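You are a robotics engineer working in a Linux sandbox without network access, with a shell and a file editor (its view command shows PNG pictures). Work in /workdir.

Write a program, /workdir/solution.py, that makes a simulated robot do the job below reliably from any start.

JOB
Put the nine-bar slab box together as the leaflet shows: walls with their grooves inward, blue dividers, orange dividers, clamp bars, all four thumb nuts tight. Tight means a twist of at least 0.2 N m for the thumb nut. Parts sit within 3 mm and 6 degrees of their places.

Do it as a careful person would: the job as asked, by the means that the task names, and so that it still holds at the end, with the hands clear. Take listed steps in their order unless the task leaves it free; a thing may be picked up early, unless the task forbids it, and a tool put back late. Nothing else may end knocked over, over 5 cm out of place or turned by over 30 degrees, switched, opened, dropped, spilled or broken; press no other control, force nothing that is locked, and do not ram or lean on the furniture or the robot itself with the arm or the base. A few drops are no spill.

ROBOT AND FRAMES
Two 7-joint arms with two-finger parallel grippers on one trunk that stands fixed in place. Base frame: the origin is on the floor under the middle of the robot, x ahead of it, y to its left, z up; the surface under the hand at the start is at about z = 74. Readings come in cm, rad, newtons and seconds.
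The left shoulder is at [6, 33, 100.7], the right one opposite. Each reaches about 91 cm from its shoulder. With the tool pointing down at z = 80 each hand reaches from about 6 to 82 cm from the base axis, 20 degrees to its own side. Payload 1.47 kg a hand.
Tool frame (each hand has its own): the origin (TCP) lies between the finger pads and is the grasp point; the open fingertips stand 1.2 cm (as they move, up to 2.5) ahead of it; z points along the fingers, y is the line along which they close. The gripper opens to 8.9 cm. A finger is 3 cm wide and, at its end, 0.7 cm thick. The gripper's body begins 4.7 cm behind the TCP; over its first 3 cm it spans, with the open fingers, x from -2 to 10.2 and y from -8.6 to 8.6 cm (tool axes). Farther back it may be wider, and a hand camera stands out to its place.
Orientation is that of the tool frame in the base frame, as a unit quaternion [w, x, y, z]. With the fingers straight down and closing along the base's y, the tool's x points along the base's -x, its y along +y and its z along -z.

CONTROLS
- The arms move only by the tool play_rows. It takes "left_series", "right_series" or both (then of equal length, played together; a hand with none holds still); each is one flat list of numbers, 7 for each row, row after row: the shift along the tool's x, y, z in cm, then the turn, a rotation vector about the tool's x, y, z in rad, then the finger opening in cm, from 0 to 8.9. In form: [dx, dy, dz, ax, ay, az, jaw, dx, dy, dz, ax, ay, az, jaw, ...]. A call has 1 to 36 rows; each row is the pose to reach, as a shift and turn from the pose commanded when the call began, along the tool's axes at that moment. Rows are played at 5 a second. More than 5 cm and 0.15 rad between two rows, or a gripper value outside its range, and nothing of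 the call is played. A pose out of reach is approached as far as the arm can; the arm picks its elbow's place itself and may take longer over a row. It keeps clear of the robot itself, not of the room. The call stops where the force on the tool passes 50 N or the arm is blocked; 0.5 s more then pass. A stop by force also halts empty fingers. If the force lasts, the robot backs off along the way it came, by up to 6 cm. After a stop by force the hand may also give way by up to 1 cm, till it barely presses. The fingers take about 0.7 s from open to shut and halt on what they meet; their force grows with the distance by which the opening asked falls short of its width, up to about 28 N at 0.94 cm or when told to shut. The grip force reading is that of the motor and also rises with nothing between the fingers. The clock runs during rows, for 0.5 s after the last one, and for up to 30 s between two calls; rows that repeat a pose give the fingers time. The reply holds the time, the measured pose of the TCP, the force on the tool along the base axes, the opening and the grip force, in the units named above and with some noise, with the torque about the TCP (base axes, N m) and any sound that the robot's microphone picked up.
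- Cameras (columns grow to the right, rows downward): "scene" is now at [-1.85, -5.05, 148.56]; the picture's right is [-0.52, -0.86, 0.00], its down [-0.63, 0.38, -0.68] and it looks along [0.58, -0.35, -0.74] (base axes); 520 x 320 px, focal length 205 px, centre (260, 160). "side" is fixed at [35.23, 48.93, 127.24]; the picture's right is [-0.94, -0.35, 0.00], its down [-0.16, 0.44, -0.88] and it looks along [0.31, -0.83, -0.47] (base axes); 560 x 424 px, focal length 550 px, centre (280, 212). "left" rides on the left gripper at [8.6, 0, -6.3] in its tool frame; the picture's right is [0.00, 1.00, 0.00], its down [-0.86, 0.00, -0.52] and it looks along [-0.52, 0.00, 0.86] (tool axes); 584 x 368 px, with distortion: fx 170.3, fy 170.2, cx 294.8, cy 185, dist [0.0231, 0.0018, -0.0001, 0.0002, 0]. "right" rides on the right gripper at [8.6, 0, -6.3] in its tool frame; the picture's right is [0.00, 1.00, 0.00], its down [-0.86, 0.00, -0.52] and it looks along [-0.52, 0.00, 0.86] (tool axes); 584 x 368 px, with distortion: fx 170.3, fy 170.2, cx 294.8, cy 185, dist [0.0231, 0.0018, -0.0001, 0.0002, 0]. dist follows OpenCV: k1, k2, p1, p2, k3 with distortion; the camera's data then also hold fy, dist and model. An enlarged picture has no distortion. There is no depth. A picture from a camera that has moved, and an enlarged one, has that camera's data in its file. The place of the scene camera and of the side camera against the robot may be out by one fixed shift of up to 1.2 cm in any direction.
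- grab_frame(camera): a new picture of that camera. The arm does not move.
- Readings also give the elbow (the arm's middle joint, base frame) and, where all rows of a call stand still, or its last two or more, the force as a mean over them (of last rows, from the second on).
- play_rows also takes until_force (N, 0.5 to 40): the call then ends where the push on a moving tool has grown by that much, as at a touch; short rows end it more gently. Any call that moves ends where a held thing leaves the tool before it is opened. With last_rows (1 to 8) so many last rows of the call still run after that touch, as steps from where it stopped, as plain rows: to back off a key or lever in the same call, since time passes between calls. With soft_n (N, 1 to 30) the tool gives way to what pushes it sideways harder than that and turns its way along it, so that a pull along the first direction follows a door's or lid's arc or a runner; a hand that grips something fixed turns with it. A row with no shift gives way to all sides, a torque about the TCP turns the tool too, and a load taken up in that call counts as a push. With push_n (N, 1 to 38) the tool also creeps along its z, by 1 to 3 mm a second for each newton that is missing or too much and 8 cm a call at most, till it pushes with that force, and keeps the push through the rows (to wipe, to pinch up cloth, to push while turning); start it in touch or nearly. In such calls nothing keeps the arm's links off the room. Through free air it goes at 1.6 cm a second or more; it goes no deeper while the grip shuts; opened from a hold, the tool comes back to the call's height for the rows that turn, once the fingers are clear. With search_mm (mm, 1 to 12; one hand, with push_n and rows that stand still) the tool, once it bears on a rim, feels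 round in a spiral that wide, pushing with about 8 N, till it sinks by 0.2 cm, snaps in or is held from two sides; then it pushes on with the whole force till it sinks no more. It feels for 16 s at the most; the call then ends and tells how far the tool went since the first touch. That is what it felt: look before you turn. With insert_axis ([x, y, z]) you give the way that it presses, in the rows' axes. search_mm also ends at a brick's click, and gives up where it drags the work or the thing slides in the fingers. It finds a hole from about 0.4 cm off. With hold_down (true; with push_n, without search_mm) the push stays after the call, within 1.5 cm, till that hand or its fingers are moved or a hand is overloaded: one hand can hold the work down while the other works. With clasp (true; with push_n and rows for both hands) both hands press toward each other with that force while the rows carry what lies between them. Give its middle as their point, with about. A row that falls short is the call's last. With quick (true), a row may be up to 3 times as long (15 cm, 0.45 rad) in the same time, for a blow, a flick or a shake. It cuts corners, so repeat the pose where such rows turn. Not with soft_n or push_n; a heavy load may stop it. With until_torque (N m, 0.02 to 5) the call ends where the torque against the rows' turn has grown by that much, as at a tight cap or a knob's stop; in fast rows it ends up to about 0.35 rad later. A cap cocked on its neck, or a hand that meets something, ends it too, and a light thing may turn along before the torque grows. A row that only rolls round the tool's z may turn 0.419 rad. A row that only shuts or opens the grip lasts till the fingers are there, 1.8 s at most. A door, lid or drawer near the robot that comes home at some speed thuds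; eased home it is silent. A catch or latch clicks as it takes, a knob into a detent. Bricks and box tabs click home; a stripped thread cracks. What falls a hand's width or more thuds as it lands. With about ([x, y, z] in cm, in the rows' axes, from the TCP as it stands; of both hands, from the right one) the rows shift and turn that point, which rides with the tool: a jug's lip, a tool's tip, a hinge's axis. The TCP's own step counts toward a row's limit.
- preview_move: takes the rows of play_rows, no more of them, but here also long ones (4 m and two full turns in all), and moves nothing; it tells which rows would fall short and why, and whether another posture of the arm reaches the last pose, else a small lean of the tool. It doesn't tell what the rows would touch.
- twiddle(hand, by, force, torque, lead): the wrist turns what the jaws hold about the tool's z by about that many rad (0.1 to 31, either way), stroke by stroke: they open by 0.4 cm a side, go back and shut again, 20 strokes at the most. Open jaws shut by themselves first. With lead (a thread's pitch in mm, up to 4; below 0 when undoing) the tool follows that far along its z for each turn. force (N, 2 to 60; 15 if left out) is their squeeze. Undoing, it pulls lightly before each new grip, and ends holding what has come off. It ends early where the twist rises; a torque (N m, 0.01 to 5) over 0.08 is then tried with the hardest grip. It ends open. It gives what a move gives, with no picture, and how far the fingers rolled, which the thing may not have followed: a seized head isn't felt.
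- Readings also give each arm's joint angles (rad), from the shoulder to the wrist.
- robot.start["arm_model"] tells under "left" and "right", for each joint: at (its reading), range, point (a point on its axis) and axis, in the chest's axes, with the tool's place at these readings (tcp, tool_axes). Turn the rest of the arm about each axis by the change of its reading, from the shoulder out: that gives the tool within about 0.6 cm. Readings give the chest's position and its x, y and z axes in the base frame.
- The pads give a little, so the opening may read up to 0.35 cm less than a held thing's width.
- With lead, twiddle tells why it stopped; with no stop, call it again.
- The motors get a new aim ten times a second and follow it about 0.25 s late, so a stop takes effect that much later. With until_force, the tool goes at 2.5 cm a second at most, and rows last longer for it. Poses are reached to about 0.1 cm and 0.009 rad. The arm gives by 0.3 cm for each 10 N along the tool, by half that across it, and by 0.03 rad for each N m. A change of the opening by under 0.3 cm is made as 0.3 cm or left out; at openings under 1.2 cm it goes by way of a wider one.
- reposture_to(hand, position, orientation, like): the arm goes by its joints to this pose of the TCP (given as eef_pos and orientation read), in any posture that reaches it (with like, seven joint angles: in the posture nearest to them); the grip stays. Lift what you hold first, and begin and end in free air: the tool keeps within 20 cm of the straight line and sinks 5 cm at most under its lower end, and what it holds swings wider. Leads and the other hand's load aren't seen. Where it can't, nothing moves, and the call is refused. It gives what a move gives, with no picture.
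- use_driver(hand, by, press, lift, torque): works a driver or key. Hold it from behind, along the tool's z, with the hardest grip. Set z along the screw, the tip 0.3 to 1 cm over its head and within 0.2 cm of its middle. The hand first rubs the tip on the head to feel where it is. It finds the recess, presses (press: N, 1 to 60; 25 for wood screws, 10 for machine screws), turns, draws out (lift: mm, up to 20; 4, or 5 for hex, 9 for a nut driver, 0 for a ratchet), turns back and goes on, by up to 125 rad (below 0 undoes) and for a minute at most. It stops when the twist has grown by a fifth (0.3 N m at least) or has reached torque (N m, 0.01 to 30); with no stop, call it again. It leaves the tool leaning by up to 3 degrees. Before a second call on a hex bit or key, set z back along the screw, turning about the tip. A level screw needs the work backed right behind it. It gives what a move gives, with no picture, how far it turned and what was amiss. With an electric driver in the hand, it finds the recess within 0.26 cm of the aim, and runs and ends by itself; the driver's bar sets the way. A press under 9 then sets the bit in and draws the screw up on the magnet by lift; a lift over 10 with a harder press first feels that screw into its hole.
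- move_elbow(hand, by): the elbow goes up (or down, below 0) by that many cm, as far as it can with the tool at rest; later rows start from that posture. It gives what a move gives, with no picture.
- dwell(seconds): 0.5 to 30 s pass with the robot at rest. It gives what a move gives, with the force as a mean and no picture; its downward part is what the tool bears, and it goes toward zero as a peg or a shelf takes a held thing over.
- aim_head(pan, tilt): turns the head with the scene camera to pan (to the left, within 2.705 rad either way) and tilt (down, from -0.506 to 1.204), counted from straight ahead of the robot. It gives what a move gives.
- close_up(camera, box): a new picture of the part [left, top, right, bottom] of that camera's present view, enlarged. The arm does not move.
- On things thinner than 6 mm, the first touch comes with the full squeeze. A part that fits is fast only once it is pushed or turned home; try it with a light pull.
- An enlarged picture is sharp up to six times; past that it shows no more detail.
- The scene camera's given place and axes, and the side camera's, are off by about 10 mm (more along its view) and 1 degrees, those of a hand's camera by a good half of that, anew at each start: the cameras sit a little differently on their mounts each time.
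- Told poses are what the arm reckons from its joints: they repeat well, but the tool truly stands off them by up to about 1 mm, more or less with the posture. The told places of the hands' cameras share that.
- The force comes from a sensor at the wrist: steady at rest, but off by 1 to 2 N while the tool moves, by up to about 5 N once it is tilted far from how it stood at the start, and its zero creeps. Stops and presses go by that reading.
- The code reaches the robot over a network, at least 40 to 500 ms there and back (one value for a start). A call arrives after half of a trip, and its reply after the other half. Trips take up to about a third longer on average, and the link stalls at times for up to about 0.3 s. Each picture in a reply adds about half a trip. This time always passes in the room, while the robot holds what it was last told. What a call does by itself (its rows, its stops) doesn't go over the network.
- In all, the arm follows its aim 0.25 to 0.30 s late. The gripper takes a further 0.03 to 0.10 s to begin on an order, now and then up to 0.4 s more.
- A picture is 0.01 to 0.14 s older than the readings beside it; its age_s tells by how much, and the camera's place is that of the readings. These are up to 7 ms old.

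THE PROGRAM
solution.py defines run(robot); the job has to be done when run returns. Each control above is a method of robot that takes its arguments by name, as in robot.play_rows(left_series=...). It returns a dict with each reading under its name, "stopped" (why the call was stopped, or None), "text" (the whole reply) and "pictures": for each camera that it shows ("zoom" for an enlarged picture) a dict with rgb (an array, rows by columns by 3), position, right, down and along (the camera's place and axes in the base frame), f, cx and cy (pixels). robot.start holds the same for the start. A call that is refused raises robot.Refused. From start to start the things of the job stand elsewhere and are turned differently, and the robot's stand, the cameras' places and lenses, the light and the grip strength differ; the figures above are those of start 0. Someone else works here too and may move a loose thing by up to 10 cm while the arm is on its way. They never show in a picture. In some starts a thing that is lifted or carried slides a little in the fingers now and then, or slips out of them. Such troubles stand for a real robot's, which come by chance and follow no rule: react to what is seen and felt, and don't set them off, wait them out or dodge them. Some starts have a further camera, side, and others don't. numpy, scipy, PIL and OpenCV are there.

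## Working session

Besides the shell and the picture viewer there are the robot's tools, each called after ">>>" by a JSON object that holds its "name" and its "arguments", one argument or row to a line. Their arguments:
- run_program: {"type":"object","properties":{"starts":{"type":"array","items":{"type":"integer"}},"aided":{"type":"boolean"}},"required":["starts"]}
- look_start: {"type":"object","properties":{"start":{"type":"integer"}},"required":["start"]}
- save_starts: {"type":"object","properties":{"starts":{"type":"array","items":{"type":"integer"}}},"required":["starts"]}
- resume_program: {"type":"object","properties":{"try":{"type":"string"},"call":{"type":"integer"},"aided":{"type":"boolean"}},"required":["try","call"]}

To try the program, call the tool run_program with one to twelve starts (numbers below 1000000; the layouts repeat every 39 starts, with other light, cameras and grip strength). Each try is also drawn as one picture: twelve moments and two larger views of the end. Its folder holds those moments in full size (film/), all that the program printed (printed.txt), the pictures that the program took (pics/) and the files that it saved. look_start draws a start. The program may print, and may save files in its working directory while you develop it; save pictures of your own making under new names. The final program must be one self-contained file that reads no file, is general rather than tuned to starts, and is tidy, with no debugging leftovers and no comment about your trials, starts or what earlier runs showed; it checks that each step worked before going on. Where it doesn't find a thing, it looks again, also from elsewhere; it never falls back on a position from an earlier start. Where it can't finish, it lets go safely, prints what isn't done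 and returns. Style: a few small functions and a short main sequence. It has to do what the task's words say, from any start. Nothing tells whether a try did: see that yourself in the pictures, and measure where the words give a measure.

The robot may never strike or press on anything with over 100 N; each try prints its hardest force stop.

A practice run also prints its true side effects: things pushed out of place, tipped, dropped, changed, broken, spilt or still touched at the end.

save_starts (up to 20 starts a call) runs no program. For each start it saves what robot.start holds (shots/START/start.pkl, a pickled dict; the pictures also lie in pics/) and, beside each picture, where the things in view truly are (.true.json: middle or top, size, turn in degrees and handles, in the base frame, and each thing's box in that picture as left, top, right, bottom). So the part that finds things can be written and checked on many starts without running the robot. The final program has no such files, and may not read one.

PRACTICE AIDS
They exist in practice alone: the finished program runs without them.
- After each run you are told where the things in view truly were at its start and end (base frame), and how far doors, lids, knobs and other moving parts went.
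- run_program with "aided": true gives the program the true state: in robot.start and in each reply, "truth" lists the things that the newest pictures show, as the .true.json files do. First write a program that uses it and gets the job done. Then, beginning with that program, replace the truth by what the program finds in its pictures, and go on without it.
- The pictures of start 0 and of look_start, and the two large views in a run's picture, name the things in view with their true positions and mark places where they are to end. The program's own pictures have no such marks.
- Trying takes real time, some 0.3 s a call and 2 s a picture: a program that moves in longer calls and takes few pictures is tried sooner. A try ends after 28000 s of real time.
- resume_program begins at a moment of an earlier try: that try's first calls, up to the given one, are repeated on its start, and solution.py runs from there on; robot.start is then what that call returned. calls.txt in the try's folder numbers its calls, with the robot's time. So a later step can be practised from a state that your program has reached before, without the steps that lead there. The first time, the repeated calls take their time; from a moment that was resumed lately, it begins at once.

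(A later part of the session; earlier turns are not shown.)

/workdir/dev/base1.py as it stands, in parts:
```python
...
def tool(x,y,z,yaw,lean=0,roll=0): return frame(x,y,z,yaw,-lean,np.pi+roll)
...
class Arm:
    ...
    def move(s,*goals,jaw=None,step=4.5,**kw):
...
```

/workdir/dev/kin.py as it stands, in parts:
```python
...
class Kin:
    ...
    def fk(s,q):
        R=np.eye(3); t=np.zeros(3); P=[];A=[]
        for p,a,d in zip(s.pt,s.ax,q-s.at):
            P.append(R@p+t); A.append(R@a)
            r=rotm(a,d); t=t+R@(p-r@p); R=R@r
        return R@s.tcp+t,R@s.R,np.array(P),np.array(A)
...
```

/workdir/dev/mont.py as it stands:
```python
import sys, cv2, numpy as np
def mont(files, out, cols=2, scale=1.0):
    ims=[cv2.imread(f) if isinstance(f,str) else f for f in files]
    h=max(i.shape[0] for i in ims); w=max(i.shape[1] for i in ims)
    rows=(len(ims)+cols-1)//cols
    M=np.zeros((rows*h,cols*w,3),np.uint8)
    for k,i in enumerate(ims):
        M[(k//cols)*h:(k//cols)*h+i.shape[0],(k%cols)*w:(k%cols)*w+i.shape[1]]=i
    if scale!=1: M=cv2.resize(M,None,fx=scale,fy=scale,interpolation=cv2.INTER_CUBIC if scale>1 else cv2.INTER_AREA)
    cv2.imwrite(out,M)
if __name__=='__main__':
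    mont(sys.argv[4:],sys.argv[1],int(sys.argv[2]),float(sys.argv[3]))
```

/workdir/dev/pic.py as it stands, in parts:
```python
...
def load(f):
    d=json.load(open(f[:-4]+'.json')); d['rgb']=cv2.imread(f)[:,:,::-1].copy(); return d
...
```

>>> {"name": "run_program", "arguments": {
  "starts": [4],
  "aided": true
}}

```text
start 4: the program ran to its end; ended at 132 s after 96 calls; force stops 0; side effects: none; picture: runs/009_start4/film.png
truly, at the start (base frame, cm): slab box base middle [71.6, -27.6, 78.1], turned -87.0 degrees; long wall middle [68.9, -11.7, 77.1], turned 0.0 degrees; long wall middle [68.9, -45.1, 77.1], turned -180.0 degrees; short wall middle [68.9, -7.4, 77.1], turned 0.0 degrees; short wall middle [68.9, -49.4, 77.1], turned -180.0 degrees; blue divider middle [68.9, -3.4, 77.1], turned 0.0 degrees; blue divider middle [68.9, -53.4, 77.1], turned -180.0 degrees; orange divider middle [68.9, 0.1, 77.1], turned 0.0 degrees; orange divider middle [68.9, -56.9, 77.1], turned -180.0 degrees; clamp bar middle [45.1, -26.0, 74.5], turned -96.0 degrees; clamp bar middle [53.1, -19.1, 74.5], turned -91.0 degrees; thumb nut middle [53.4, 5.8, 74.6], turned 66.0 degrees; thumb nut middle [58.1, -21.4, 74.6], turned -94.0 degrees; thumb nut middle [58.2, -32.1, 74.6], turned -155.0 degrees; thumb nut middle [49.9, -43.1, 74.6], turned -103.0 degrees; green soap strip middle [54.9, 40.3, 74.7], turned -1.0 degrees
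truly, at the end (base frame, cm): slab box base middle [71.6, -27.6, 78.1], turned -87.0 degrees; long wall middle [68.9, -11.7, 77.1], turned 0.0 degrees; long wall middle [68.9, -45.1, 77.1], turned -180.0 degrees; short wall middle [68.9, -7.4, 77.1], turned 0.0 degrees; short wall middle [68.9, -49.4, 77.1], turned -180.0 degrees; blue divider middle [68.9, -3.4, 77.1], turned 0.0 degrees; blue divider middle [68.9, -53.4, 77.1], turned -180.0 degrees; orange divider middle [68.9, 0.1, 77.1], turned 0.0 degrees; orange divider middle [68.9, -56.9, 77.1], turned -180.0 degrees; clamp bar middle [45.1, -26.0, 74.5], turned -96.0 degrees; clamp bar middle [53.1, -19.1, 74.5], turned -91.0 degrees; thumb nut middle [53.4, 5.8, 74.6], turned 66.0 degrees; thumb nut middle [58.1, -21.4, 74.6], turned -94.0 degrees; thumb nut middle [58.2, -32.1, 74.6], turned -155.0 degrees; thumb nut middle [49.9, -43.1, 74.6], turned -103.0 degrees; slab box leaflet middle [93.0, -28.4, 87.3], turned -90.0 degrees
```

```bash
cd /workdir; cat runs/009_start4/prev.txt | cut -c1-700; echo; cat > dev/an1.py <<'EOF'
import sys; sys.path.insert(0,'/workdir/dev')
import pickle, numpy as np
from kin import Kin
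from scipy.spatial.transform import Rotation
np.set_printoptions(precision=2,suppress=True,linewidth=200)
K=Kin(pickle.load(open('/workdir/shots/4/start.pkl','rb')),'right')
rec=[r for r in pickle.load(open('/workdir/runs/009_start4/rec.pkl','rb')) if r[1]=='right']
prev=None
for tag,h,T,q,e,st,t,txt in rec:
    q=np.array(q); p,R,P,A=K.fk(q)
    s=''
    if prev is not None and tag=='move':
        qm=(q+prev)/2; p0,R0,P,A=K.fk(qm); J=np.vstack([np.cross(A,p0-P).T,30*A.T]); n=np.linalg.svd(J)[2][-1]; n*=np.sign(n[2])
        s=f'null {n@(q-prev):.3f} n={n}'
    print(tag,T[:3,3].round(0),round(np.degrees(np.arctan2(T[1,0],T[0,0]))),q,e[1],t,s)
    prev=q
EOF
python3 dev/an1.py
```

```text
{'stopped': None, 'text': 'every row is in reach', 'every row is in reach': '', 'truth': [{'name': 'slab box base', 'centre': [71.6, -27.6, 78.1], 'size': [23.4, 19.2, 8.2], 'yaw': -87.0, 'tilt': 0, 'foot_top_z': [74.0, 82.2]}, {'name': 'long wall', 'centre': [68.9, -11.7, 77.1], 'size': [19.5, 1.2, 5.0], 'yaw': 0.0, 'tilt': 0, 'foot_top_z': [74.6, 79.6]}, {'name': 'long wall', 'centre': [68.9, -45.1, 77.1], 'size': [19.5, 1.2, 5.0], 'yaw': -180.0, 'tilt': 0, 'foot_top_z': [74.6, 79.6]}, {'name': 'short wall', 'centre': [68.9, -7.4, 77.1], 'size': [15.3, 1.2, 5.0], 'yaw': 0.0, 'tilt': 0, 'foot_top_z': [74.6, 79.6]}, {'name': 'short wall', 'centre': [68.9, -49.4, 77.1], 'size': [15.3, 1.2, 5.

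start [ 48. -43. 104.] -180 [-1.06 -0.2   0.74  1.99  0.14  1.3   2.78] -29.39 0.0 
move [ 50. -42. 104.] -165 [-1.01 -0.15  0.76  1.95  0.1   1.3   2.6 ] -30.61 3.7 null -0.013 n=[-0.73 -0.12  0.64 -0.    0.17  0.02 -0.14]
move [ 52. -40. 104.] -150 [-0.96 -0.09  0.78  1.9   0.06  1.3   2.42] -31.79 5.0 null -0.013 n=[-0.73 -0.08  0.67 -0.    0.12  0.01 -0.09]
move [ 53. -38. 104.] -135 [-0.92 -0.02  0.8   1.85  0.01  1.31  2.24] -33.11 6.3 null -0.013 n=[-0.72 -0.04  0.69 -0.    0.06  0.   -0.05]
move [ 55. -36. 104.] -120 [-0.87  0.05  0.82  1.79 -0.04  1.32  2.05] -34.4 7.6 null -0.016 n=[-0.7   0.01  0.71 -0.   -0.01  0.    0.01]
move [ 56. -35. 104.] -105 [-0.83  0.13  0.85  1.73 -0.1   1.33  1.87] -35.6 9.1 null -0.015 n=[-0.67  0.07  0.73 -0.   -0.09  0.01  0.07]
move [ 58. -33. 104.] -90 [-0.83  0.22  0.94  1.66 -0.18  1.35  1.7 ] -37.11 10.3 null 0.075 n=[-0.63  0.14  0.73 -0.01 -0.19  0.02  0.14]
repost [ 58. -33.  98.] 0 [ 0.2   0.16 -0.22  1.81  0.04  1.18 -0.03] -32.1 13.4 
move [ 58. -33.  92.] 0 [ 0.19  0.22 -0.21  1.91  0.05  1.02 -0.04] -31.9 14.7 null 0.007 n=[-0.67 -0.03  0.72  0.   -0.16 -0.01  0.11]
move [ 58. -33.  92.] 15 [ 0.17  0.22 -0.18  1.91  0.04  1.02 -0.29] -31.99 16.0 null 0.004 n=[-0.66 -0.03  0.71  0.   -0.18 -0.01  0.13]
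move [ 58. -33.  92.] 30 [ 0.14  0.21 -0.15  1.92  0.04  1.02 -0.55] -32.19 17.3 null 0.003 n=[-0.66 -0.02  0.71  0.   -0.18 -0.01  0.13]
move [ 58. -33.  92.] 45 [ 0.12  0.21 -0.13  1.92  0.03  1.02 -0.81] -32.28 18.6 null 0.005 n=[-0.66 -0.02  0.71  0.   -0.18 -0.    0.13]
move [ 58. -33.  92.] 60 [ 0.1   0.21 -0.1   1.92  0.02  1.02 -1.06] -32.39 19.9 null 0.003 n=[-0.66 -0.02  0.71  0.   -0.18 -0.    0.13]
move [ 58. -33.  92.] 75 [ 0.07  0.21 -0.07  1.92  0.02  1.01 -1.33] -32.61 21.2 null 0.003 n=[-0.66 -0.01  0.71  0.   -0.18 -0.    0.13]
move [ 58. -33.  92.] 90 [ 0.04  0.21 -0.05  1.92  0.01  1.02 -1.58] -32.69 22.5 null 0.003 n=[-0.67 -0.01  0.71  0.   -0.18 -0.    0.13]
move [ 58. -33.  92.] 75 [ 0.07  0.21 -0.07  1.92  0.02  1.01 -1.32] -32.6 23.8 null 0.002 n=[-0.67 -0.01  0.71  0.   -0.18 -0.    0.13]
move [ 58. -33.  92.] 60 [ 0.08  0.21 -0.09  1.92  0.03  1.01 -1.07] -32.53 25.1 null 0.003 n=[-0.67 -0.01  0.71  0.   -0.18 -0.    0.13]
move [ 58. -33.  92.] 45 [ 0.1   0.21 -0.11  1.92  0.03  1.01 -0.81] -32.39 26.4 null 0.004 n=[-0.66 -0.01  0.71  0.   -0.18 -0.    0.13]
move [ 58. -33.  92.] 30 [ 0.13  0.21 -0.14  1.92  0.03  1.02 -0.55] -32.31 27.7 null 0.003 n=[-0.66 -0.02  0.71  0.   -0.18 -0.    0.13]
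move [ 58. -33.  92.] 15 [ 0.15  0.21 -0.16  1.92  0.04  1.02 -0.29] -32.2 29.1 null 0.002 n=[-0.66 -0.02  0.71  0.   -0.18 -0.    0.13]
move [ 58. -33.  92.] 0 [ 0.17  0.21 -0.18  1.92  0.05  1.02 -0.04] -32.0 30.4 null 0.003 n=[-0.66 -0.02  0.71  0.   -0.18 -0.01  0.13]
move [ 58. -33.  92.] -15 [ 0.19  0.22 -0.2   1.92  0.05  1.01  0.22] -31.9 31.7 null 0.004 n=[-0.66 -0.03  0.71  0.   -0.18 -0.01  0.13]
move [ 58. -33.  92.] -30 [ 0.21  0.22 -0.23  1.92  0.06  1.01  0.48] -31.8 33.0 null 0.002 n=[-0.66 -0.03  0.71  0.   -0.18 -0.01  0.13]
move [ 58. -33.  92.] -45 [ 0.23  0.22 -0.25  1.92  0.07  1.01  0.74] -31.69 34.3 null 0.003 n=[-0.66 -0.03  0.71  0.   -0.18 -0.01  0.13]
move [ 58. -33.  92.] -60 [ 0.25  0.22 -0.27  1.92  0.07  1.01  0.99] -31.61 35.6 null 0.002 n=[-0.66 -0.04  0.71  0.   -0.19 -0.01  0.13]
move [ 58. -33.  92.] -75 [ 0.27  0.22 -0.29  1.92  0.08  1.01  1.25] -31.41 36.9 null 0.003 n=[-0.66 -0.04  0.71  0.   -0.19 -0.01  0.13]
move [ 58. -33.  92.] -90 [ 0.29  0.22 -0.32  1.92  0.08  1.01  1.51] -31.3 38.2 null 0.003 n=[-0.66 -0.05  0.71  0.   -0.19 -0.01  0.14]
move [ 58. -33.  92.] -75 [ 0.27  0.22 -0.29  1.92  0.07  1.01  1.25] -31.5 39.6 null 0.002 n=[-0.66 -0.05  0.71  0.   -0.19 -0.01  0.13]
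move [ 58. -33.  92.] -60 [ 0.24  0.22 -0.26  1.92  0.07  1.01  1.  ] -31.63 40.9 null 0.005 n=[-0.66 -0.04  0.71  0.   -0.19 -0.01  0.13]
move [ 58. -33.  92.] -45 [ 0.22  0.22 -0.24  1.92  0.06  1.01  0.74] -31.69 42.2 null 0.002 n=[-0.66 -0.04  0.71  0.   -0.18 -0.01  0.13]
move [ 58. -33.  92.] -30 [ 0.2   0.21 -0.21  1.92  0.05  1.01  0.49] -31.92 43.5 null 0.003 n=[-0.66 -0.03  0.71  0.   -0.18 -0.01  0.13]
move [ 58. -33.  92.] -15 [ 0.17  0.21 -0.18  1.92  0.04  1.01  0.23] -31.99 44.8 null 0.003 n=[-0.66 -0.03  0.71  0.   -0.18 -0.01  0.13]
move [ 58. -33.  92.] 0 [ 0.15  0.21 -0.16  1.92  0.04  1.01 -0.02] -32.2 46.1 null 0.002 n=[-0.66 -0.02  0.71  0.   -0.18 -0.01  0.13]
repost [ 58. -33.  98.] 0 [ 0.15  0.16 -0.16  1.81  0.02  1.17 -0.02] -32.4 47.4 
move [ 58. -33.  92.] 0 [ 0.14  0.21 -0.15  1.92  0.04  1.01 -0.02] -32.19 48.7 null 0.003 n=[-0.67 -0.02  0.72  0.   -0.15 -0.    0.11]
move [ 60. -27.  92.] 0 [ 0.26  0.31 -0.17  1.79  0.05  1.05  0.07] -30.29 50.0 null -0.081 n=[-0.65 -0.03  0.71  0.   -0.22 -0.01  0.15]
move [ 63. -22.  92.] 0 [ 0.31  0.42 -0.13  1.63  0.06  1.1   0.17] -28.62 51.3 null 0.006 n=[-0.61 -0.03  0.71  0.   -0.29 -0.01  0.19]
move [ 66. -16.  92.] 0 [ 0.36  0.55 -0.11  1.42  0.06  1.17  0.25] -26.48 52.6 null 0.005 n=[-0.56 -0.03  0.71  0.   -0.37 -0.01  0.22]
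move [ 68. -10.  92.] 0 [ 0.41  0.74 -0.08  1.12  0.06  1.29  0.33] -24.12 54.1 null 0.004 n=[-0.48 -0.03  0.71  0.   -0.45 -0.02  0.24]
move [ 68. -17.  92.] 0 [ 0.33  0.64 -0.1   1.28  0.06  1.23  0.23] -26.6 55.5 null 0.005 n=[-0.46 -0.03  0.71  0.   -0.48 -0.02  0.24]
move [ 68. -23.  92.] 0 [ 0.24  0.58 -0.12  1.37  0.07  1.19  0.12] -28.8 56.8 null 0.005 n=[-0.5  -0.03  0.71  0.01 -0.44 -0.02  0.24]
move [ 68. -30.  92.] 0 [ 0.15  0.56 -0.13  1.41  0.07  1.18  0.01] -30.81 58.3 null 0.005 n=[-0.52 -0.04  0.71  0.01 -0.42 -0.02  0.24]
move [ 68. -37.  92.] 0 [ 0.05  0.56 -0.15  1.41  0.09  1.18 -0.11] -32.69 59.6 null 0.003 n=[-0.52 -0.04  0.71  0.01 -0.41 -0.02  0.24]
move [ 68. -43.  92.] 0 [-0.04  0.59 -0.17  1.36  0.1   1.19 -0.22] -34.81 60.9 null 0.004 n=[-0.51 -0.05  0.71  0.01 -0.42 -0.03  0.24]
move [ 68. -50.  92.] 0 [-0.14  0.66 -0.18  1.26  0.12  1.23 -0.33] -37.1 62.2 null 0.004 n=[-0.49 -0.05  0.71  0.01 -0.44 -0.03  0.24]
move [ 65. -44.  92.] 0 [-0.05  0.47 -0.18  1.55  0.08  1.13 -0.24] -34.81 63.7 null 0.002 n=[-0.52 -0.05  0.71  0.01 -0.41 -0.03  0.24]
move [ 61. -39.  92.] 0 [ 0.04  0.33 -0.15  1.76  0.05  1.06 -0.13] -33.28 65.0 null 0.002 n=[-0.59 -0.04  0.71  0.   -0.32 -0.02  0.2 ]
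move [ 58. -33.  92.] 0 [ 0.12  0.21 -0.12  1.92  0.02  1.01 -0.02] -32.4 66.3 null 0.001 n=[-0.65 -0.02  0.71  0.   -0.22 -0.01  0.15]
move [ 52. -33.  92.] 0 [ 0.12  0.02 -0.12  2.16 -0.    0.96  0.  ] -32.87 67.6 null 0.003 n=[-0.69 -0.01  0.71  0.   -0.1  -0.    0.07]
move [ 46. -33.  92.] 0 [ 0.12 -0.18 -0.12  2.37 -0.03  0.94  0.02] -33.59 69.1 null 0.002 n=[-0.71  0.01  0.7   0.    0.07 -0.   -0.05]
move [ 40. -33.  92.] 0 [ 0.15 -0.39 -0.15  2.56 -0.07  0.96  0.06] -34.68 70.5 null -0.068 n=[-0.69  0.02  0.66  0.    0.23 -0.01 -0.19]
move [ 46. -33.  92.] 0 [ 0.16 -0.17 -0.16  2.37 -0.04  0.95  0.03] -33.79 72.0 null 0.006 n=[-0.69  0.03  0.66  0.    0.23 -0.01 -0.19]
move [ 52. -33.  92.] 0 [ 0.16  0.02 -0.16  2.15  0.    0.96  0.  ] -32.92 73.3 null 0.002 n=[-0.71  0.01  0.7   0.    0.06 -0.   -0.05]
move [ 58. -33.  92.] 0 [ 0.15  0.22 -0.16  1.92  0.04  1.02 -0.03] -32.11 74.6 null 0.003 n=[-0.69 -0.01  0.71  0.   -0.1  -0.    0.08]
repost [ 58. -33.  98.] 0 [ 0.15  0.16 -0.16  1.81  0.02  1.17 -0.02] -32.4 75.9 
move [ 58. -33.  97.] -15 [ 0.16  0.17 -0.18  1.83  0.03  1.15  0.24] -32.3 77.2 null 0.002 n=[-0.67 -0.02  0.72  0.   -0.13 -0.    0.09]
move [ 58. -33.  96.] -30 [ 0.18  0.18 -0.19  1.85  0.04  1.12  0.5 ] -32.2 78.5 null 0.003 n=[-0.67 -0.02  0.72  0.   -0.14 -0.    0.1 ]
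move [ 58. -33.  95.] -45 [ 0.2   0.18 -0.21  1.87  0.04  1.09  0.76] -31.99 79.8 null 0.003 n=[-0.67 -0.02  0.72  0.   -0.15 -0.    0.11]
move [ 58. -33.  94.] -60 [ 0.21  0.2  -0.23  1.89  0.05  1.07  1.02] -31.9 81.1 null 0.002 n=[-0.67 -0.03  0.72  0.   -0.16 -0.01  0.11]
move [ 58. -33.  93.] -75 [ 0.23  0.21 -0.25  1.9   0.06  1.04  1.26] -31.72 82.4 null 0.003 n=[-0.67 -0.03  0.72  0.   -0.17 -0.01  0.12]
move [ 58. -33.  92.] -90 [ 0.25  0.22 -0.27  1.92  0.07  1.01  1.52] -31.61 83.7 null 0.003 n=[-0.66 -0.04  0.71  0.   -0.18 -0.01  0.13]
move [ 52. -29.  92.] -90 [ 0.32  0.02 -0.23  2.15  0.01  0.96  1.66] -32.29 85.0 null 0.000 n=[-0.69 -0.02  0.71  0.   -0.11 -0.    0.08]
move [ 46. -24.  92.] -90 [ 0.38 -0.15 -0.16  2.34 -0.03  0.94  1.81] -33.49 86.5 null 0.005 n=[-0.71  0.01  0.7   0.    0.05 -0.   -0.04]
move [ 40. -20.  92.] -90 [ 0.5  -0.3  -0.13  2.49 -0.05  0.95  1.97] -35.52 87.9 null -0.105 n=[-0.7   0.02  0.67  0.    0.19 -0.01 -0.15]
move [ 40. -22.  92.] -90 [ 0.38 -0.31 -0.05  2.51 -0.02  0.95  1.91] -34.8 90.0 null 0.158 n=[-0.68  0.02  0.66  0.    0.25 -0.01 -0.2 ]
move [ 40. -28.  92.] -90 [ 0.19 -0.36 -0.04  2.56 -0.02  0.96  1.73] -34.29 92.3 null 0.175 n=[-0.68  0.01  0.65  0.    0.27 -0.   -0.22]
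move [ 40. -39.  92.] -90 [ 0.05 -0.38 -0.21  2.55 -0.1   0.96  1.48] -34.41 93.8 null 0.018 n=[-0.67  0.03  0.64  0.    0.29 -0.01 -0.24]
move [ 40. -42.  92.] -90 [-0.09 -0.34 -0.15  2.53 -0.07  0.96  1.38] -33.3 95.9 null 0.170 n=[-0.67  0.04  0.64  0.    0.28 -0.02 -0.23]
move [ 46. -39.  92.] -90 [-0.04 -0.15 -0.1   2.35 -0.02  0.95  1.44] -33.5 97.2 null 0.003 n=[-0.69  0.02  0.67  0.    0.2  -0.01 -0.17]
move [ 52. -36.  92.] -90 [-0.01  0.03 -0.05  2.15  0.    0.96  1.5 ] -33.29 98.7 null 0.002 n=[-0.71  0.    0.7   0.    0.05 -0.   -0.04]
move [ 58. -33.  92.] -90 [ 0.03  0.21 -0.03  1.92  0.01  1.01  1.57] -32.8 100.1 null -0.000 n=[-0.69 -0.    0.71  0.   -0.1  -0.    0.08]
move [ 60. -29.  92.] -75 [ 0.05  0.27  0.02  1.84 -0.01  1.03  1.39] -32.2 101.4 null -0.004 n=[-0.66 -0.    0.71  0.   -0.2   0.    0.14]
move [ 61. -25.  92.] -60 [ 0.07  0.34  0.07  1.74 -0.03  1.06  1.2 ] -31.49 102.7 null -0.004 n=[-0.64  0.01  0.71 -0.   -0.25  0.    0.17]
move [ 63. -22.  92.] -45 [ 0.1   0.41  0.12  1.63 -0.06  1.1   1.02] -30.7 104.0 null -0.003 n=[-0.61  0.02  0.71 -0.   -0.3   0.01  0.19]
move [ 65. -18.  92.] -30 [ 0.12  0.51  0.17  1.49 -0.09  1.15  0.84] -29.81 105.3 null -0.003 n=[-0.57  0.04  0.71 -0.   -0.35  0.02  0.22]
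move [ 66. -14.  92.] -15 [ 0.15  0.62  0.22  1.33 -0.13  1.21  0.64] -28.61 106.6 null -0.003 n=[-0.52  0.06  0.71 -0.01 -0.41  0.03  0.24]
move [ 68. -10.  92.] 0 [ 0.2   0.75  0.26  1.12 -0.18  1.3   0.44] -27.0 107.9 null -0.003 n=[-0.45  0.07  0.71 -0.01 -0.47  0.05  0.24]
move [ 66. -14.  92.] -15 [ 0.16  0.61  0.21  1.33 -0.13  1.21  0.64] -28.6 109.2 null -0.002 n=[-0.45  0.07  0.71 -0.01 -0.47  0.05  0.24]
move [ 65. -18.  92.] -30 [ 0.13  0.5   0.16  1.5  -0.09  1.14  0.83] -29.71 110.5 null -0.003 n=[-0.52  0.05  0.71 -0.01 -0.41  0.03  0.24]
move [ 63. -22.  92.] -45 [ 0.11  0.41  0.11  1.64 -0.05  1.09  1.02] -30.61 111.8 null -0.004 n=[-0.57  0.04  0.71 -0.   -0.35  0.02  0.22]
move [ 61. -25.  92.] -60 [ 0.09  0.34  0.05  1.75 -0.02  1.06  1.2 ] -31.39 113.1 null -0.002 n=[-0.61  0.02  0.71 -0.   -0.3   0.01  0.19]
move [ 60. -29.  92.] -75 [ 0.07  0.27 -0.    1.84 -0.    1.03  1.39] -32.1 114.4 null -0.003 n=[-0.64  0.    0.71 -0.   -0.25  0.    0.17]
move [ 58. -33.  92.] -90 [ 0.05  0.21 -0.06  1.92  0.01  1.01  1.56] -32.7 115.7 null -0.002 n=[-0.66 -0.    0.71  0.   -0.2  -0.    0.14]
move [ 60. -36.  92.] -75 [-0.01  0.27 -0.05  1.84  0.02  1.03  1.25] -33.39 117.0 null -0.003 n=[-0.66 -0.01  0.71  0.   -0.2  -0.    0.14]
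move [ 61. -39.  92.] -60 [-0.07  0.33 -0.04  1.75  0.01  1.06  0.94] -34.21 118.3 null -0.002 n=[-0.64 -0.01  0.71  0.   -0.24 -0.    0.17]
move [ 63. -42.  92.] -45 [-0.13  0.4  -0.02  1.66  0.    1.09  0.64] -35.22 119.6 null -0.002 n=[-0.61 -0.01  0.71  0.   -0.29 -0.    0.19]
move [ 65. -44.  92.] -30 [-0.2   0.47  0.01  1.54 -0.    1.13  0.34] -36.5 120.9 null -0.004 n=[-0.58 -0.    0.71  0.   -0.33 -0.    0.21]
move [ 66. -47.  92.] -15 [-0.26  0.56  0.04  1.41 -0.02  1.18  0.04] -37.91 122.2 null -0.003 n=[-0.55  0.01  0.71 -0.   -0.38  0.    0.23]
move [ 68. -50.  92.] 0 [-0.31  0.65  0.07  1.25 -0.05  1.24 -0.24] -39.41 123.5 null -0.003 n=[-0.5   0.02  0.71 -0.   -0.43  0.01  0.24]
move [ 66. -47.  92.] -15 [-0.26  0.55  0.04  1.42 -0.02  1.17  0.04] -37.81 124.8 null -0.002 n=[-0.5   0.02  0.71 -0.   -0.43  0.01  0.24]
move [ 65. -44.  92.] -30 [-0.19  0.47  0.    1.55  0.    1.12  0.34] -36.4 126.2 null -0.004 n=[-0.55  0.    0.71 -0.   -0.38  0.    0.23]
move [ 63. -42.  92.] -45 [-0.12  0.39 -0.03  1.66  0.02  1.09  0.63] -35.2 127.5 null -0.003 n=[-0.58 -0.    0.71  0.   -0.33 -0.    0.21]
move [ 61. -39.  92.] -60 [-0.06  0.33 -0.05  1.76  0.02  1.05  0.94] -34.08 128.8 null -0.003 n=[-0.61 -0.01  0.71  0.   -0.29 -0.    0.19]
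move [ 60. -36.  92.] -75 [ 0.01  0.27 -0.07  1.85  0.02  1.03  1.24] -33.2 130.1 null -0.003 n=[-0.64 -0.01  0.71  0.   -0.24 -0.    0.17]
move [ 58. -33.  92.] -90 [ 0.07  0.21 -0.08  1.92  0.02  1.01  1.56] -32.58 131.4 null -0.002 n=[-0.66 -0.01  0.71  0.   -0.2  -0.    0.14]
```

```bash
cd /workdir; cat > /tmp/a.py <<'EOF'
import pickle
d=pickle.load(open('/workdir/shots/4/start.pkl','rb')); print(d['arm_model']['right']['range'])
rec=[r for r in pickle.load(open('/workdir/runs/009_start4/rec.pkl','rb')) if r[1]=='right']
for r in rec:
    if r[6] in (10.3,13.4,50.0,70.5,87.9,90.0,92.3,93.8,95.9): print(r[6],[x for x in r[7].split('\n') if not x.startswith(('left_','chest','head','clock','right_f','right_j','right_el','right_or'))])
EOF
python3 /tmp/a.py; grep -h "out of reach" runs/008*/printed.txt | cut -c1-420 | head -20
```

```text
[[-3.05433, 3.05433], [-2.02458, 2.05949], [-3.05433, 3.05433], [-0.05236, 3.15905], [-3.05433, 3.05433], [-1.65806, 3.10669], [-3.05433, 3.05433]]
10.3 ['right_eef_pos: [58.0, -33.02, 103.99]', "right joints allow a turn about the tool's z of: [1.396, -5.236]"]
13.4 ['right_eef_pos: [57.97, -33.02, 97.98]']
50.0 ['right_eef_pos: [60.55, -27.25, 91.97]', "right joints allow a turn about the tool's z of: [3.142, -3.142]"]
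70.5 ['right_eef_pos: [39.99, -33.0, 92.01]', "right joints allow a turn about the tool's z of: [4.014, -4.014]"]
87.9 ['right_eef_pos: [39.99, -20.03, 92.0]', "right joints allow a turn about the tool's z of: [1.222, -5.76]"]
90.0 ['right_eef_pos: [39.86, -21.63, 91.71]', "right joints allow a turn about the tool's z of: [1.222, -5.76]", 'the right forearm leant on something, up to 35 N', 'hardest press of base, trunk or arm so far: 31 N', 'stops so far: 1', 'stopped in row 2 (right hand): the arm was blocked; the commanded pose is now the measured one']
92.3 ['right_eef_pos: [39.89, -27.8, 91.66]', "right joints allow a turn about the tool's z of: [1.396, -5.585]", 'the right forearm leant on something, up to 36 N', 'hardest press of base, trunk or arm so far: 36 N', 'stops so far: 2', 'stopped in row 3 (right hand): the arm was blocked; the commanded pose is now the measured one']
93.8 ['right_eef_pos: [39.93, -38.8, 91.94]', "right joints allow a turn about the tool's z of: [1.745, -5.411]", 'the right forearm leant on something, up to 15 N', 'hardest press of base, trunk or arm so far: 36 N', 'stops so far: 2']
95.9 ['right_eef_pos: [39.84, -41.55, 91.65]', "right joints allow a turn about the tool's z of: [1.745, -5.236]", 'the right forearm leant on something, up to 51 N', 'hardest press of base, trunk or arm so far: 51 N', 'stops so far: 3', 'stopped in row 2 (right hand): the arm was blocked (forearm on something outside); the commanded pose is now the measured one']
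  elbow -15.9 t=22.4 rt=23 p=[ 44.98 -15.01 101.83] a=[90.2 -0.3 -0.2] e=[0. 0. 0.] F=[0.1, -0.1, -0.4] T=[0.02, 0.01, 0.01] gap=0.0 gf=22.9 right hand out of reach, approached as far as the arm can: row 1
  elbow 9.6 t=52.5 rt=54 p=[ 55.27 -26.23  82.78] a=[70.9  0.  -0.2] e=[0. 0. 0.] F=[0.4, -0.1, 0.2] T=[0.01, 0.06, 0.01] gap=3.8 gf=0.1 right hand out of reach, approached as far as the arm can: row 1
  elbow 8.6 t=78.4 rt=85 p=[ 68.9  -11.6   84.91] a=[ 0.1 -0.3  0. ] e=[0. 0. 0.] F=[0.6, -0.4, 0.3] T=[0.05, 0.08, 0.01] gap=2.85 gf=0.1 right hand out of reach, approached as far as the arm can: row 1
  elbow 10.5 t=110.3 rt=128 p=[ 68.9  -45.14  84.64] a=[-0.3  0.2  0.1] e=[0. 0. 0.] F=[0.4, 0.0, 0.2] T=[-0.01, 0.05, 0.01] gap=2.65 gf=0.1 right hand out of reach, approached as far as the arm can: row 1
  elbow 7.3 t=123.6 rt=144 p=[ 71.52 -28.41  85.17] a=[90.  -0.2  0.1] e=[0. 0. 0.] F=[0.2, -0.3, -0.8] T=[0.03, 0.03, 0.01] gap=1.2 gf=27.8 right hand out of reach, approached as far as the arm can: row 1
  elbow 10.4 t=139.2 rt=164 p=[ 68.89 -49.39  84.71] a=[ 0.3 -0.1  0.3] e=[0. 0. 0.] F=[0.1, -0.2, 0.4] T=[0.0, 0.03, 0.01] gap=2.65 gf=0.0 right hand out of reach, approached as far as the arm can: row 1
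  elbow 9.6 t=153.1 rt=178 p=[ 68.96 -49.4   84.85] a=[ 0.  -0.1  0. ] e=[0. 0. 0.] F=[0.6, 0.1, 0.0] T=[-0.02, 0.08, 0.01] gap=2.8 gf=0.0 right hand out of reach, approached as far as the arm can: row 1
  elbow 10.8 t=165.3 rt=194 p=[ 63.82 -38.28  85.11] a=[-0.   0.1  0. ] e=[0. 0. 0.] F=[0.5, -0.1, -0.5] T=[0.01, 0.08, 0.0] gap=1.2 gf=28.1 right hand out of reach, approached as far as the arm can: row 1
  elbow 8.0 t=191.1 rt=225 p=[ 63.8  -18.55  85.22] a=[-0. -0.  0.] e=[0. 0. 0.] F=[0.7, 0.0, -0.6] T=[-0.01, 0.11, 0.0] gap=1.2 gf=27.8 right hand out of reach, approached as far as the arm can: row 1
  elbow 9.1 t=233.6 rt=285 p=[ 68.91 -53.4   84.88] a=[ 0.   0.1 -0.2] e=[0. 0. 0.] F=[0.5, 0.0, 0.4] T=[0.01, 0.08, 0.01] gap=2.0 gf=0.1 right hand out of reach, approached as far as the arm can: row 1
  elbow 7.2 t=247.0 rt=304 p=[ 66.21 -28.37  85.17] a=[89.8  0.1  0.1] e=[0. 0. 0.] F=[0.5, 0.0, -0.1] T=[-0.01, 0.08, 0.01] gap=0.28 gf=25.1 right hand out of reach, approached as far as the arm can: row 1
  elbow 8.4 t=262.5 rt=327 p=[ 68.94 -56.91  84.7 ] a=[ 0.3 -0.2  0.1] e=[0. 0. 0.] F=[0.4, -0.1, 0.3] T=[-0.01, 0.06, 0.0] gap=2.0 gf=0.1 right hand out of reach, approached as far as the arm can: row 1
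  elbow 12.3 t=274.5 rt=344 p=[ 63.9  -31.54  85.19] a=[-0.2  0.3 -0.1] e=[0. 0. 0.] F=[0.3, 0.0, 0.0] T=[-0.02, 0.05, 0.0] gap=0.28 gf=24.8 right hand out of reach, approached as far as the arm can: row 1
  elbow 7.8 t=300.3 rt=388 p=[ 63.81 -25.23  85.12] a=[0.  3.4 0. ] e=[0. 0. 0.] F=[0.5, 0.0, -0.1] T=[-0.02, 0.07, 0.0] gap=0.28 gf=24.7 right hand out of reach, approached as far as the arm can: row 1
  elbow 17.4 t=342.1 rt=445 p=[ 39.09 -16.65  82.74] a=[-89.1  -0.2  -0.2] e=[0. 0. 0.] F=[0.2, -0.1, 0.3] T=[-0.01, 0.04, 0.0] gap=3.85 gf=0.0 right hand out of reach, approached as far as the arm can: row 1
  elbow 8.0 t=23.9 rt=25 p=[ 45.01 -15.03 101.91] a=[90.2 -0.3 -0.2] e=[0. 0. 0.] F=[-0.2, 0.2, -0.1] T=[-0.02, -0.05, 0.0] gap=0.0 gf=17.9 right hand out of reach, approached as far as the arm can: row 1
  elbow -11.3 t=58.4 rt=69 p=[ 60.59 -30.97  85.13] a=[97.9  0.3  0.3] e=[0. 0. 0.] F=[0.0, 0.2, -0.9] T=[-0.03, -0.01, -0.01] gap=1.2 gf=23.7 right hand out of reach, approached as far as the arm can: row 1
  move t=400.5 rt=548 p=[ 63.21 -73.27  93.98] a=[89.9  0.2 -0.3] e=[0. 0. 0.] F=[0.0, -0.1, 0.4] T=[0.03, -0.02, -0.02] gap=4.23 gf=0.0 right hand out of reach, approached as far as the arm can: row 3 (row 3: the arm is stretched; short by 2.8 cm and 0.0 rad)
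  elbow -16.0 t=21.9 rt=22 p=[ 44.87 -15.1  102.03] a=[90.2  0.2 -0.2] e=[0. 0. 0.] F=[0.0, -0.1, 0.1] T=[0.02, 0.0, 0.0] gap=0.0 gf=18.8 right hand out of reach, approached as far as the arm can: row 1
  elbow 9.5 t=47.1 rt=49 p=[ 57.99 -27.62  82.63] a=[88.1 -0.3  0.2] e=[0. 0. 0.] F=[0.0, -0.3, -0.2] T=[0.04, 0.01, 0.0] gap=3.8 gf=0.1 right hand out of reach, approached as far as the arm can: row 1
```

View /workdir/runs/009_start4/film.png

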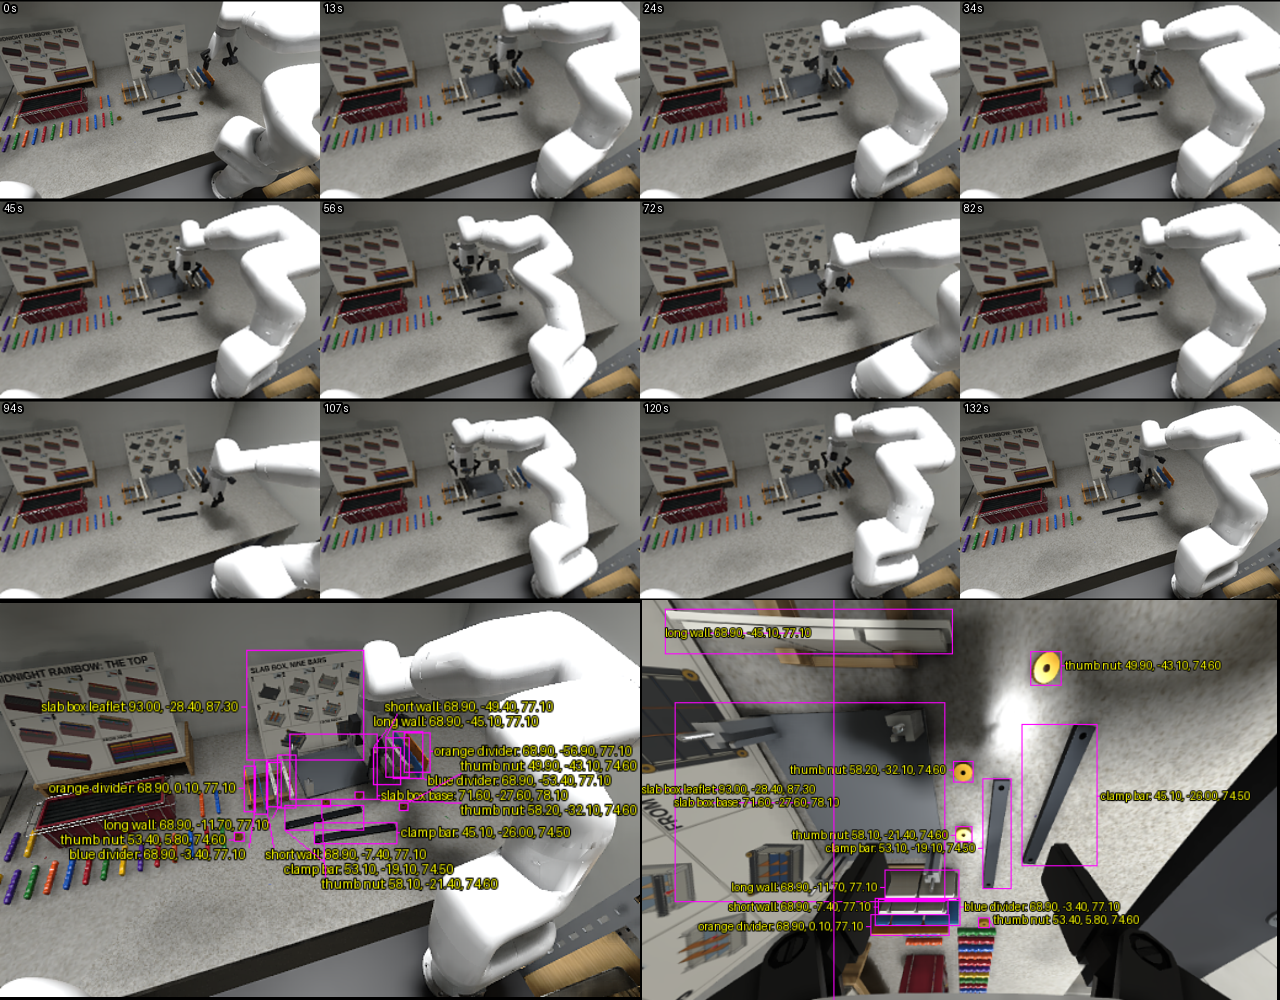

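```bash
cd /workdir; grep -H "leant" runs/008*/printed.txt | sed -e 's/e=\[.*gf=[0-9.]*//' -e 's/hardest press.*stops so far/../' | cut -c9-250 | awk 'NR%2==1' | head -50
```

```text
_start11/printed.txt:  move t=55.7 rt=61 p=[ 45.42 -30.94  87.62] a=[89.9 -0.2 -0.1]  the right forearm leant on something, up to 50 N stopped in row 5 (right hand): the arm was blocked (forearm on something outside); the commanded pose is no
_start4/printed.txt:  move t=124.1 rt=141 p=[ 46.39 -41.97  87.72] a=[90.3 -0.2  0.2]  the right forearm leant on something, up to 33 N stopped in row 6 (right hand): the arm was blocked (forearm on something outside); the commanded pose is n
_start4/printed.txt:  move t=129.0 rt=147 p=[ 46.13 -42.06  82.69] a=[90.2  0.1 -0.1]  the right forearm leant on something, up to 21 N
_start4/printed.txt:  move t=140.3 rt=162 p=[ 46.75 -41.21  87.03] a=[91.3 -1.   0.5]  the right forearm leant on something, up to 64 N heard: thud stopped in row 2 (right hand): the arm was blocked (forearm on something outside); the command
_start4/printed.txt:  move t=153.6 rt=176 p=[ 43.29 -43.63  82.75] a=[90.2 -0.9  0.2]  the right forearm leant on something, up to 31 N stopped in row 5 (right hand): the arm was blocked (forearm on something outside); the commanded pose is n
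_start4/printed.txt:  move t=158.6 rt=181 p=[ 44.04 -41.54  83.21] a=[91.4 -2.1  1.3]  the right forearm leant on something, up to 30 N stopped in row 2 (right hand): the arm was blocked (forearm on something outside); the commanded pose is n
_start4/printed.txt:  move t=169.9 rt=197 p=[ 42.24 -38.14  81.26] a=[91.6 -3.   1.3]  the right forearm leant on something, up to 186 N stopped in row 2 (right hand): the arm was blocked (forearm on something outside); the commanded pose is 
_start4/printed.txt:  move t=174.4 rt=203 p=[ 42.67 -37.19  81.22] a=[92.7 -4.6  2.3]  the right forearm leant on something, up to 58 N stopped in row 2 (right hand): the arm was blocked (forearm on something outside); the commanded pose is n
_start5/printed.txt:  move t=52.0 rt=60 p=[ 47.37 -32.36  89.35] a=[-89.7   0.2   0.1]  the right forearm leant on something, up to 22 N heard: thud stopped in row 2 (right hand): the arm was blocked (forearm on something outside); the comman
_start5/printed.txt:  move t=66.4 rt=79 p=[ 46.84 -33.2   87.9 ] a=[68.2 -0.8 -0.2]  the right forearm leant on something, up to 58 N stopped in row 5 (right hand): the arm was blocked (forearm on something outside); the commanded pose is now
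_start5/printed.txt:  move t=69.0 rt=83 p=[ 46.6  -33.14  83.3 ] a=[69.8  0.3  0.2]  the right forearm leant on something, up to 44 N
_start5/printed.txt:  move t=77.6 rt=95 p=[ 47.53 -32.72  86.77] a=[70.8 -1.1 -0.2]  the right forearm leant on something, up to 48 N heard: thud stopped in row 2 (right hand): the arm was blocked (forearm on something outside); the commanded
_start5/printed.txt:  move t=89.0 rt=108 p=[ 42.28 -30.86  80.32] a=[63.5 -0.2 -0.4]  the right forearm leant on something, up to 32 N stopped in row 4 (right hand): the arm was blocked (forearm on something outside); the commanded pose is no
_start5/printed.txt:  move t=92.8 rt=112 p=[ 44.14 -30.39  82.86] a=[65.4 -1.5 -0.6]  the right forearm leant on something, up to 29 N stopped in row 3 (right hand): the arm was blocked (forearm on something outside); the commanded pose is no
_start5/printed.txt:  move t=114.3 rt=142 p=[ 44.74 -35.13  82.5 ] a=[-89.5   1.3  -0.3]  the right forearm leant on something, up to 51 N stopped in row 2 (right hand): the arm was blocked (forearm on something outside); the commanded pose i
_start6/printed.txt:  move t=72.0 rt=86 p=[ 46.38 -41.72  87.75] a=[90.7 -1.7  1.1]  the right forearm leant on something, up to 58 N heard: thud stopped in row 2 (right hand): the arm was blocked (forearm on something outside); the commanded
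_start6/printed.txt:  move t=84.0 rt=103 p=[ 47.03 -42.47  88.14] a=[90.3 -1.5  0.9]  the right forearm leant on something, up to 49 N heard: thud stopped in row 2 (right hand): the arm was blocked (forearm on something outside); the commande
_start6/printed.txt:  move t=90.9 rt=110 p=[ 42.26 -47.15  76.61] a=[90.1 -0.   0. ]  the right forearm leant on something, up to 5 N
_start6/printed.txt:  move t=95.4 rt=117 p=[ 42.69 -46.13  82.68] a=[91.  -1.5  0.8]  the right forearm leant on something, up to 59 N stopped in row 2 (right hand): the arm was blocked (forearm on something outside); the commanded pose is no
_start8/printed.txt:  move t=264.0 rt=359 p=[ 38.83 -31.4   88.13] a=[78.  -0.3  0.1]  the right forearm leant on something, up to 16 N
_start8/printed.txt:  move t=356.9 rt=491 p=[ 44.29 -50.27  87.91] a=[75.5 -0.4  0.3]  the right forearm leant on something, up to 38 N stopped in row 12 (right hand): the arm was blocked (forearm on something outside); the commanded pose is 
_start8/printed.txt:  move t=365.1 rt=500 p=[ 41.74 -53.32  85.94] a=[86.9 -0.8  0.1]  the right forearm leant on something, up to 38 N stopped in row 3 (right hand): the arm was blocked (forearm on something outside); the commanded pose is n
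_start8/printed.txt:  move t=375.8 rt=514 p=[ 41.09 -53.81  86.77] a=[90.7 -1.2  0.7]  the right forearm leant on something, up to 67 N stopped in row 6 (right hand): the arm was blocked (forearm on something outside); the commanded pose is n
_start8/printed.txt:  move t=378.6 rt=518 p=[ 41.13 -57.3   82.64] a=[90.   0.2  0. ]  the right forearm leant on something, up to 14 N
_start9/printed.txt:  move t=391.4 rt=544 p=[ 41.33 -46.26  76.6 ] a=[89.4  0.2  0. ]  the right forearm leant on something, up to 8 N
_start9/printed.txt:  move t=396.7 rt=553 p=[ 41.31 -45.87  85.58] a=[91.5 -0.7  1.5]  the right forearm leant on something, up to 49 N stopped in row 2 (right hand): the arm was blocked (forearm on something outside); the commanded pose is n
```

```bash
cd /workdir; cat > solution.py <<'EOF'
import sys; sys.path.insert(0,'/workdir/dev')
import numpy as np, pickle
from base1 import Arm, tool, up, frame, Rotation
def run(robot):
    Arm.log=lambda s,t:None
    R=Arm(robot,'right'); L=Arm(robot,'left'); rad=np.radians
    for pan,tilt in ((-1.5,0.4),(-2.2,0.4)):
        robot.aim_head(pan=pan,tilt=tilt); robot.grab_frame(camera='scene')
    R.move(tool(62,-33,104,rad(-90)),jaw=0)
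    for pan,tilt in ((-1.5,0.4),(-2.2,0.4)):
        robot.aim_head(pan=pan,tilt=tilt); robot.grab_frame(camera='scene')
    for y,psi in ((-15,20),(-50,-10)):
        R.move(tool(56,y,112,rad(psi),-0.5)); robot.grab_frame(camera='right')
EOF
```

```text
(no output)
```

>>> {"name": "run_program", "arguments": {
  "starts": [4],
  "aided": true
}}

```text
start 4: the program ran to its end; ended at 20 s after 13 calls; force stops 0; side effects: none; picture: runs/010_start4/film.png
truly, at the start (base frame, cm): slab box base middle [71.6, -27.6, 78.1], turned -87.0 degrees; long wall middle [68.9, -11.7, 77.1], turned 0.0 degrees; long wall middle [68.9, -45.1, 77.1], turned -180.0 degrees; short wall middle [68.9, -7.4, 77.1], turned 0.0 degrees; short wall middle [68.9, -49.4, 77.1], turned -180.0 degrees; blue divider middle [68.9, -3.4, 77.1], turned 0.0 degrees; blue divider middle [68.9, -53.4, 77.1], turned -180.0 degrees; orange divider middle [68.9, 0.1, 77.1], turned 0.0 degrees; orange divider middle [68.9, -56.9, 77.1], turned -180.0 degrees; clamp bar middle [45.1, -26.0, 74.5], turned -96.0 degrees; clamp bar middle [53.1, -19.1, 74.5], turned -91.0 degrees; thumb nut middle [53.4, 5.8, 74.6], turned 66.0 degrees; thumb nut middle [58.1, -21.4, 74.6], turned -94.0 degrees; thumb nut middle [58.2, -32.1, 74.6], turned -155.0 degrees; thumb nut middle [49.9, -43.1, 74.6], turned -103.0 degrees; green soap strip middle [54.9, 40.3, 74.7], turned -1.0 degrees
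truly, at the end (base frame, cm): slab box base middle [71.6, -27.6, 78.1], turned -87.0 degrees; long wall middle [68.9, -11.7, 77.1], turned 0.0 degrees; long wall middle [68.9, -45.1, 77.1], turned -180.0 degrees; short wall middle [68.9, -7.4, 77.1], turned 0.0 degrees; short wall middle [68.9, -49.4, 77.1], turned -180.0 degrees; blue divider middle [68.9, -3.4, 77.1], turned 0.0 degrees; blue divider middle [68.9, -53.4, 77.1], turned -180.0 degrees; orange divider middle [68.9, 0.1, 77.1], turned 0.0 degrees; orange divider middle [68.9, -56.9, 77.1], turned -180.0 degrees; clamp bar middle [45.1, -26.0, 74.5], turned -96.0 degrees; clamp bar middle [53.1, -19.1, 74.5], turned -91.0 degrees; thumb nut middle [53.4, 5.8, 74.6], turned 66.0 degrees; thumb nut middle [58.1, -21.4, 74.6], turned -94.0 degrees; thumb nut middle [58.2, -32.1, 74.6], turned -155.0 degrees; thumb nut middle [49.9, -43.1, 74.6], turned -103.0 degrees; green soap strip middle [54.9, 40.3, 74.7], turned -1.0 degrees
```

```bash
cd /workdir; ls runs/010_start4/pics; python3 dev/mont.py /tmp/m.png 2 1.2 $(ls runs/010_start4/pics/*.png | grep -v 000_)
```

```text
000_left.json
000_left.png
000_right.json
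000_right.png
000_scene.json
000_scene.png
000_side.json
000_side.png
002_scene.json
002_scene.png
004_scene.json
004_scene.png
008_scene.json
008_scene.png
010_scene.json
010_scene.png
012_right.json
012_right.png
015_right.json
015_right.png
```

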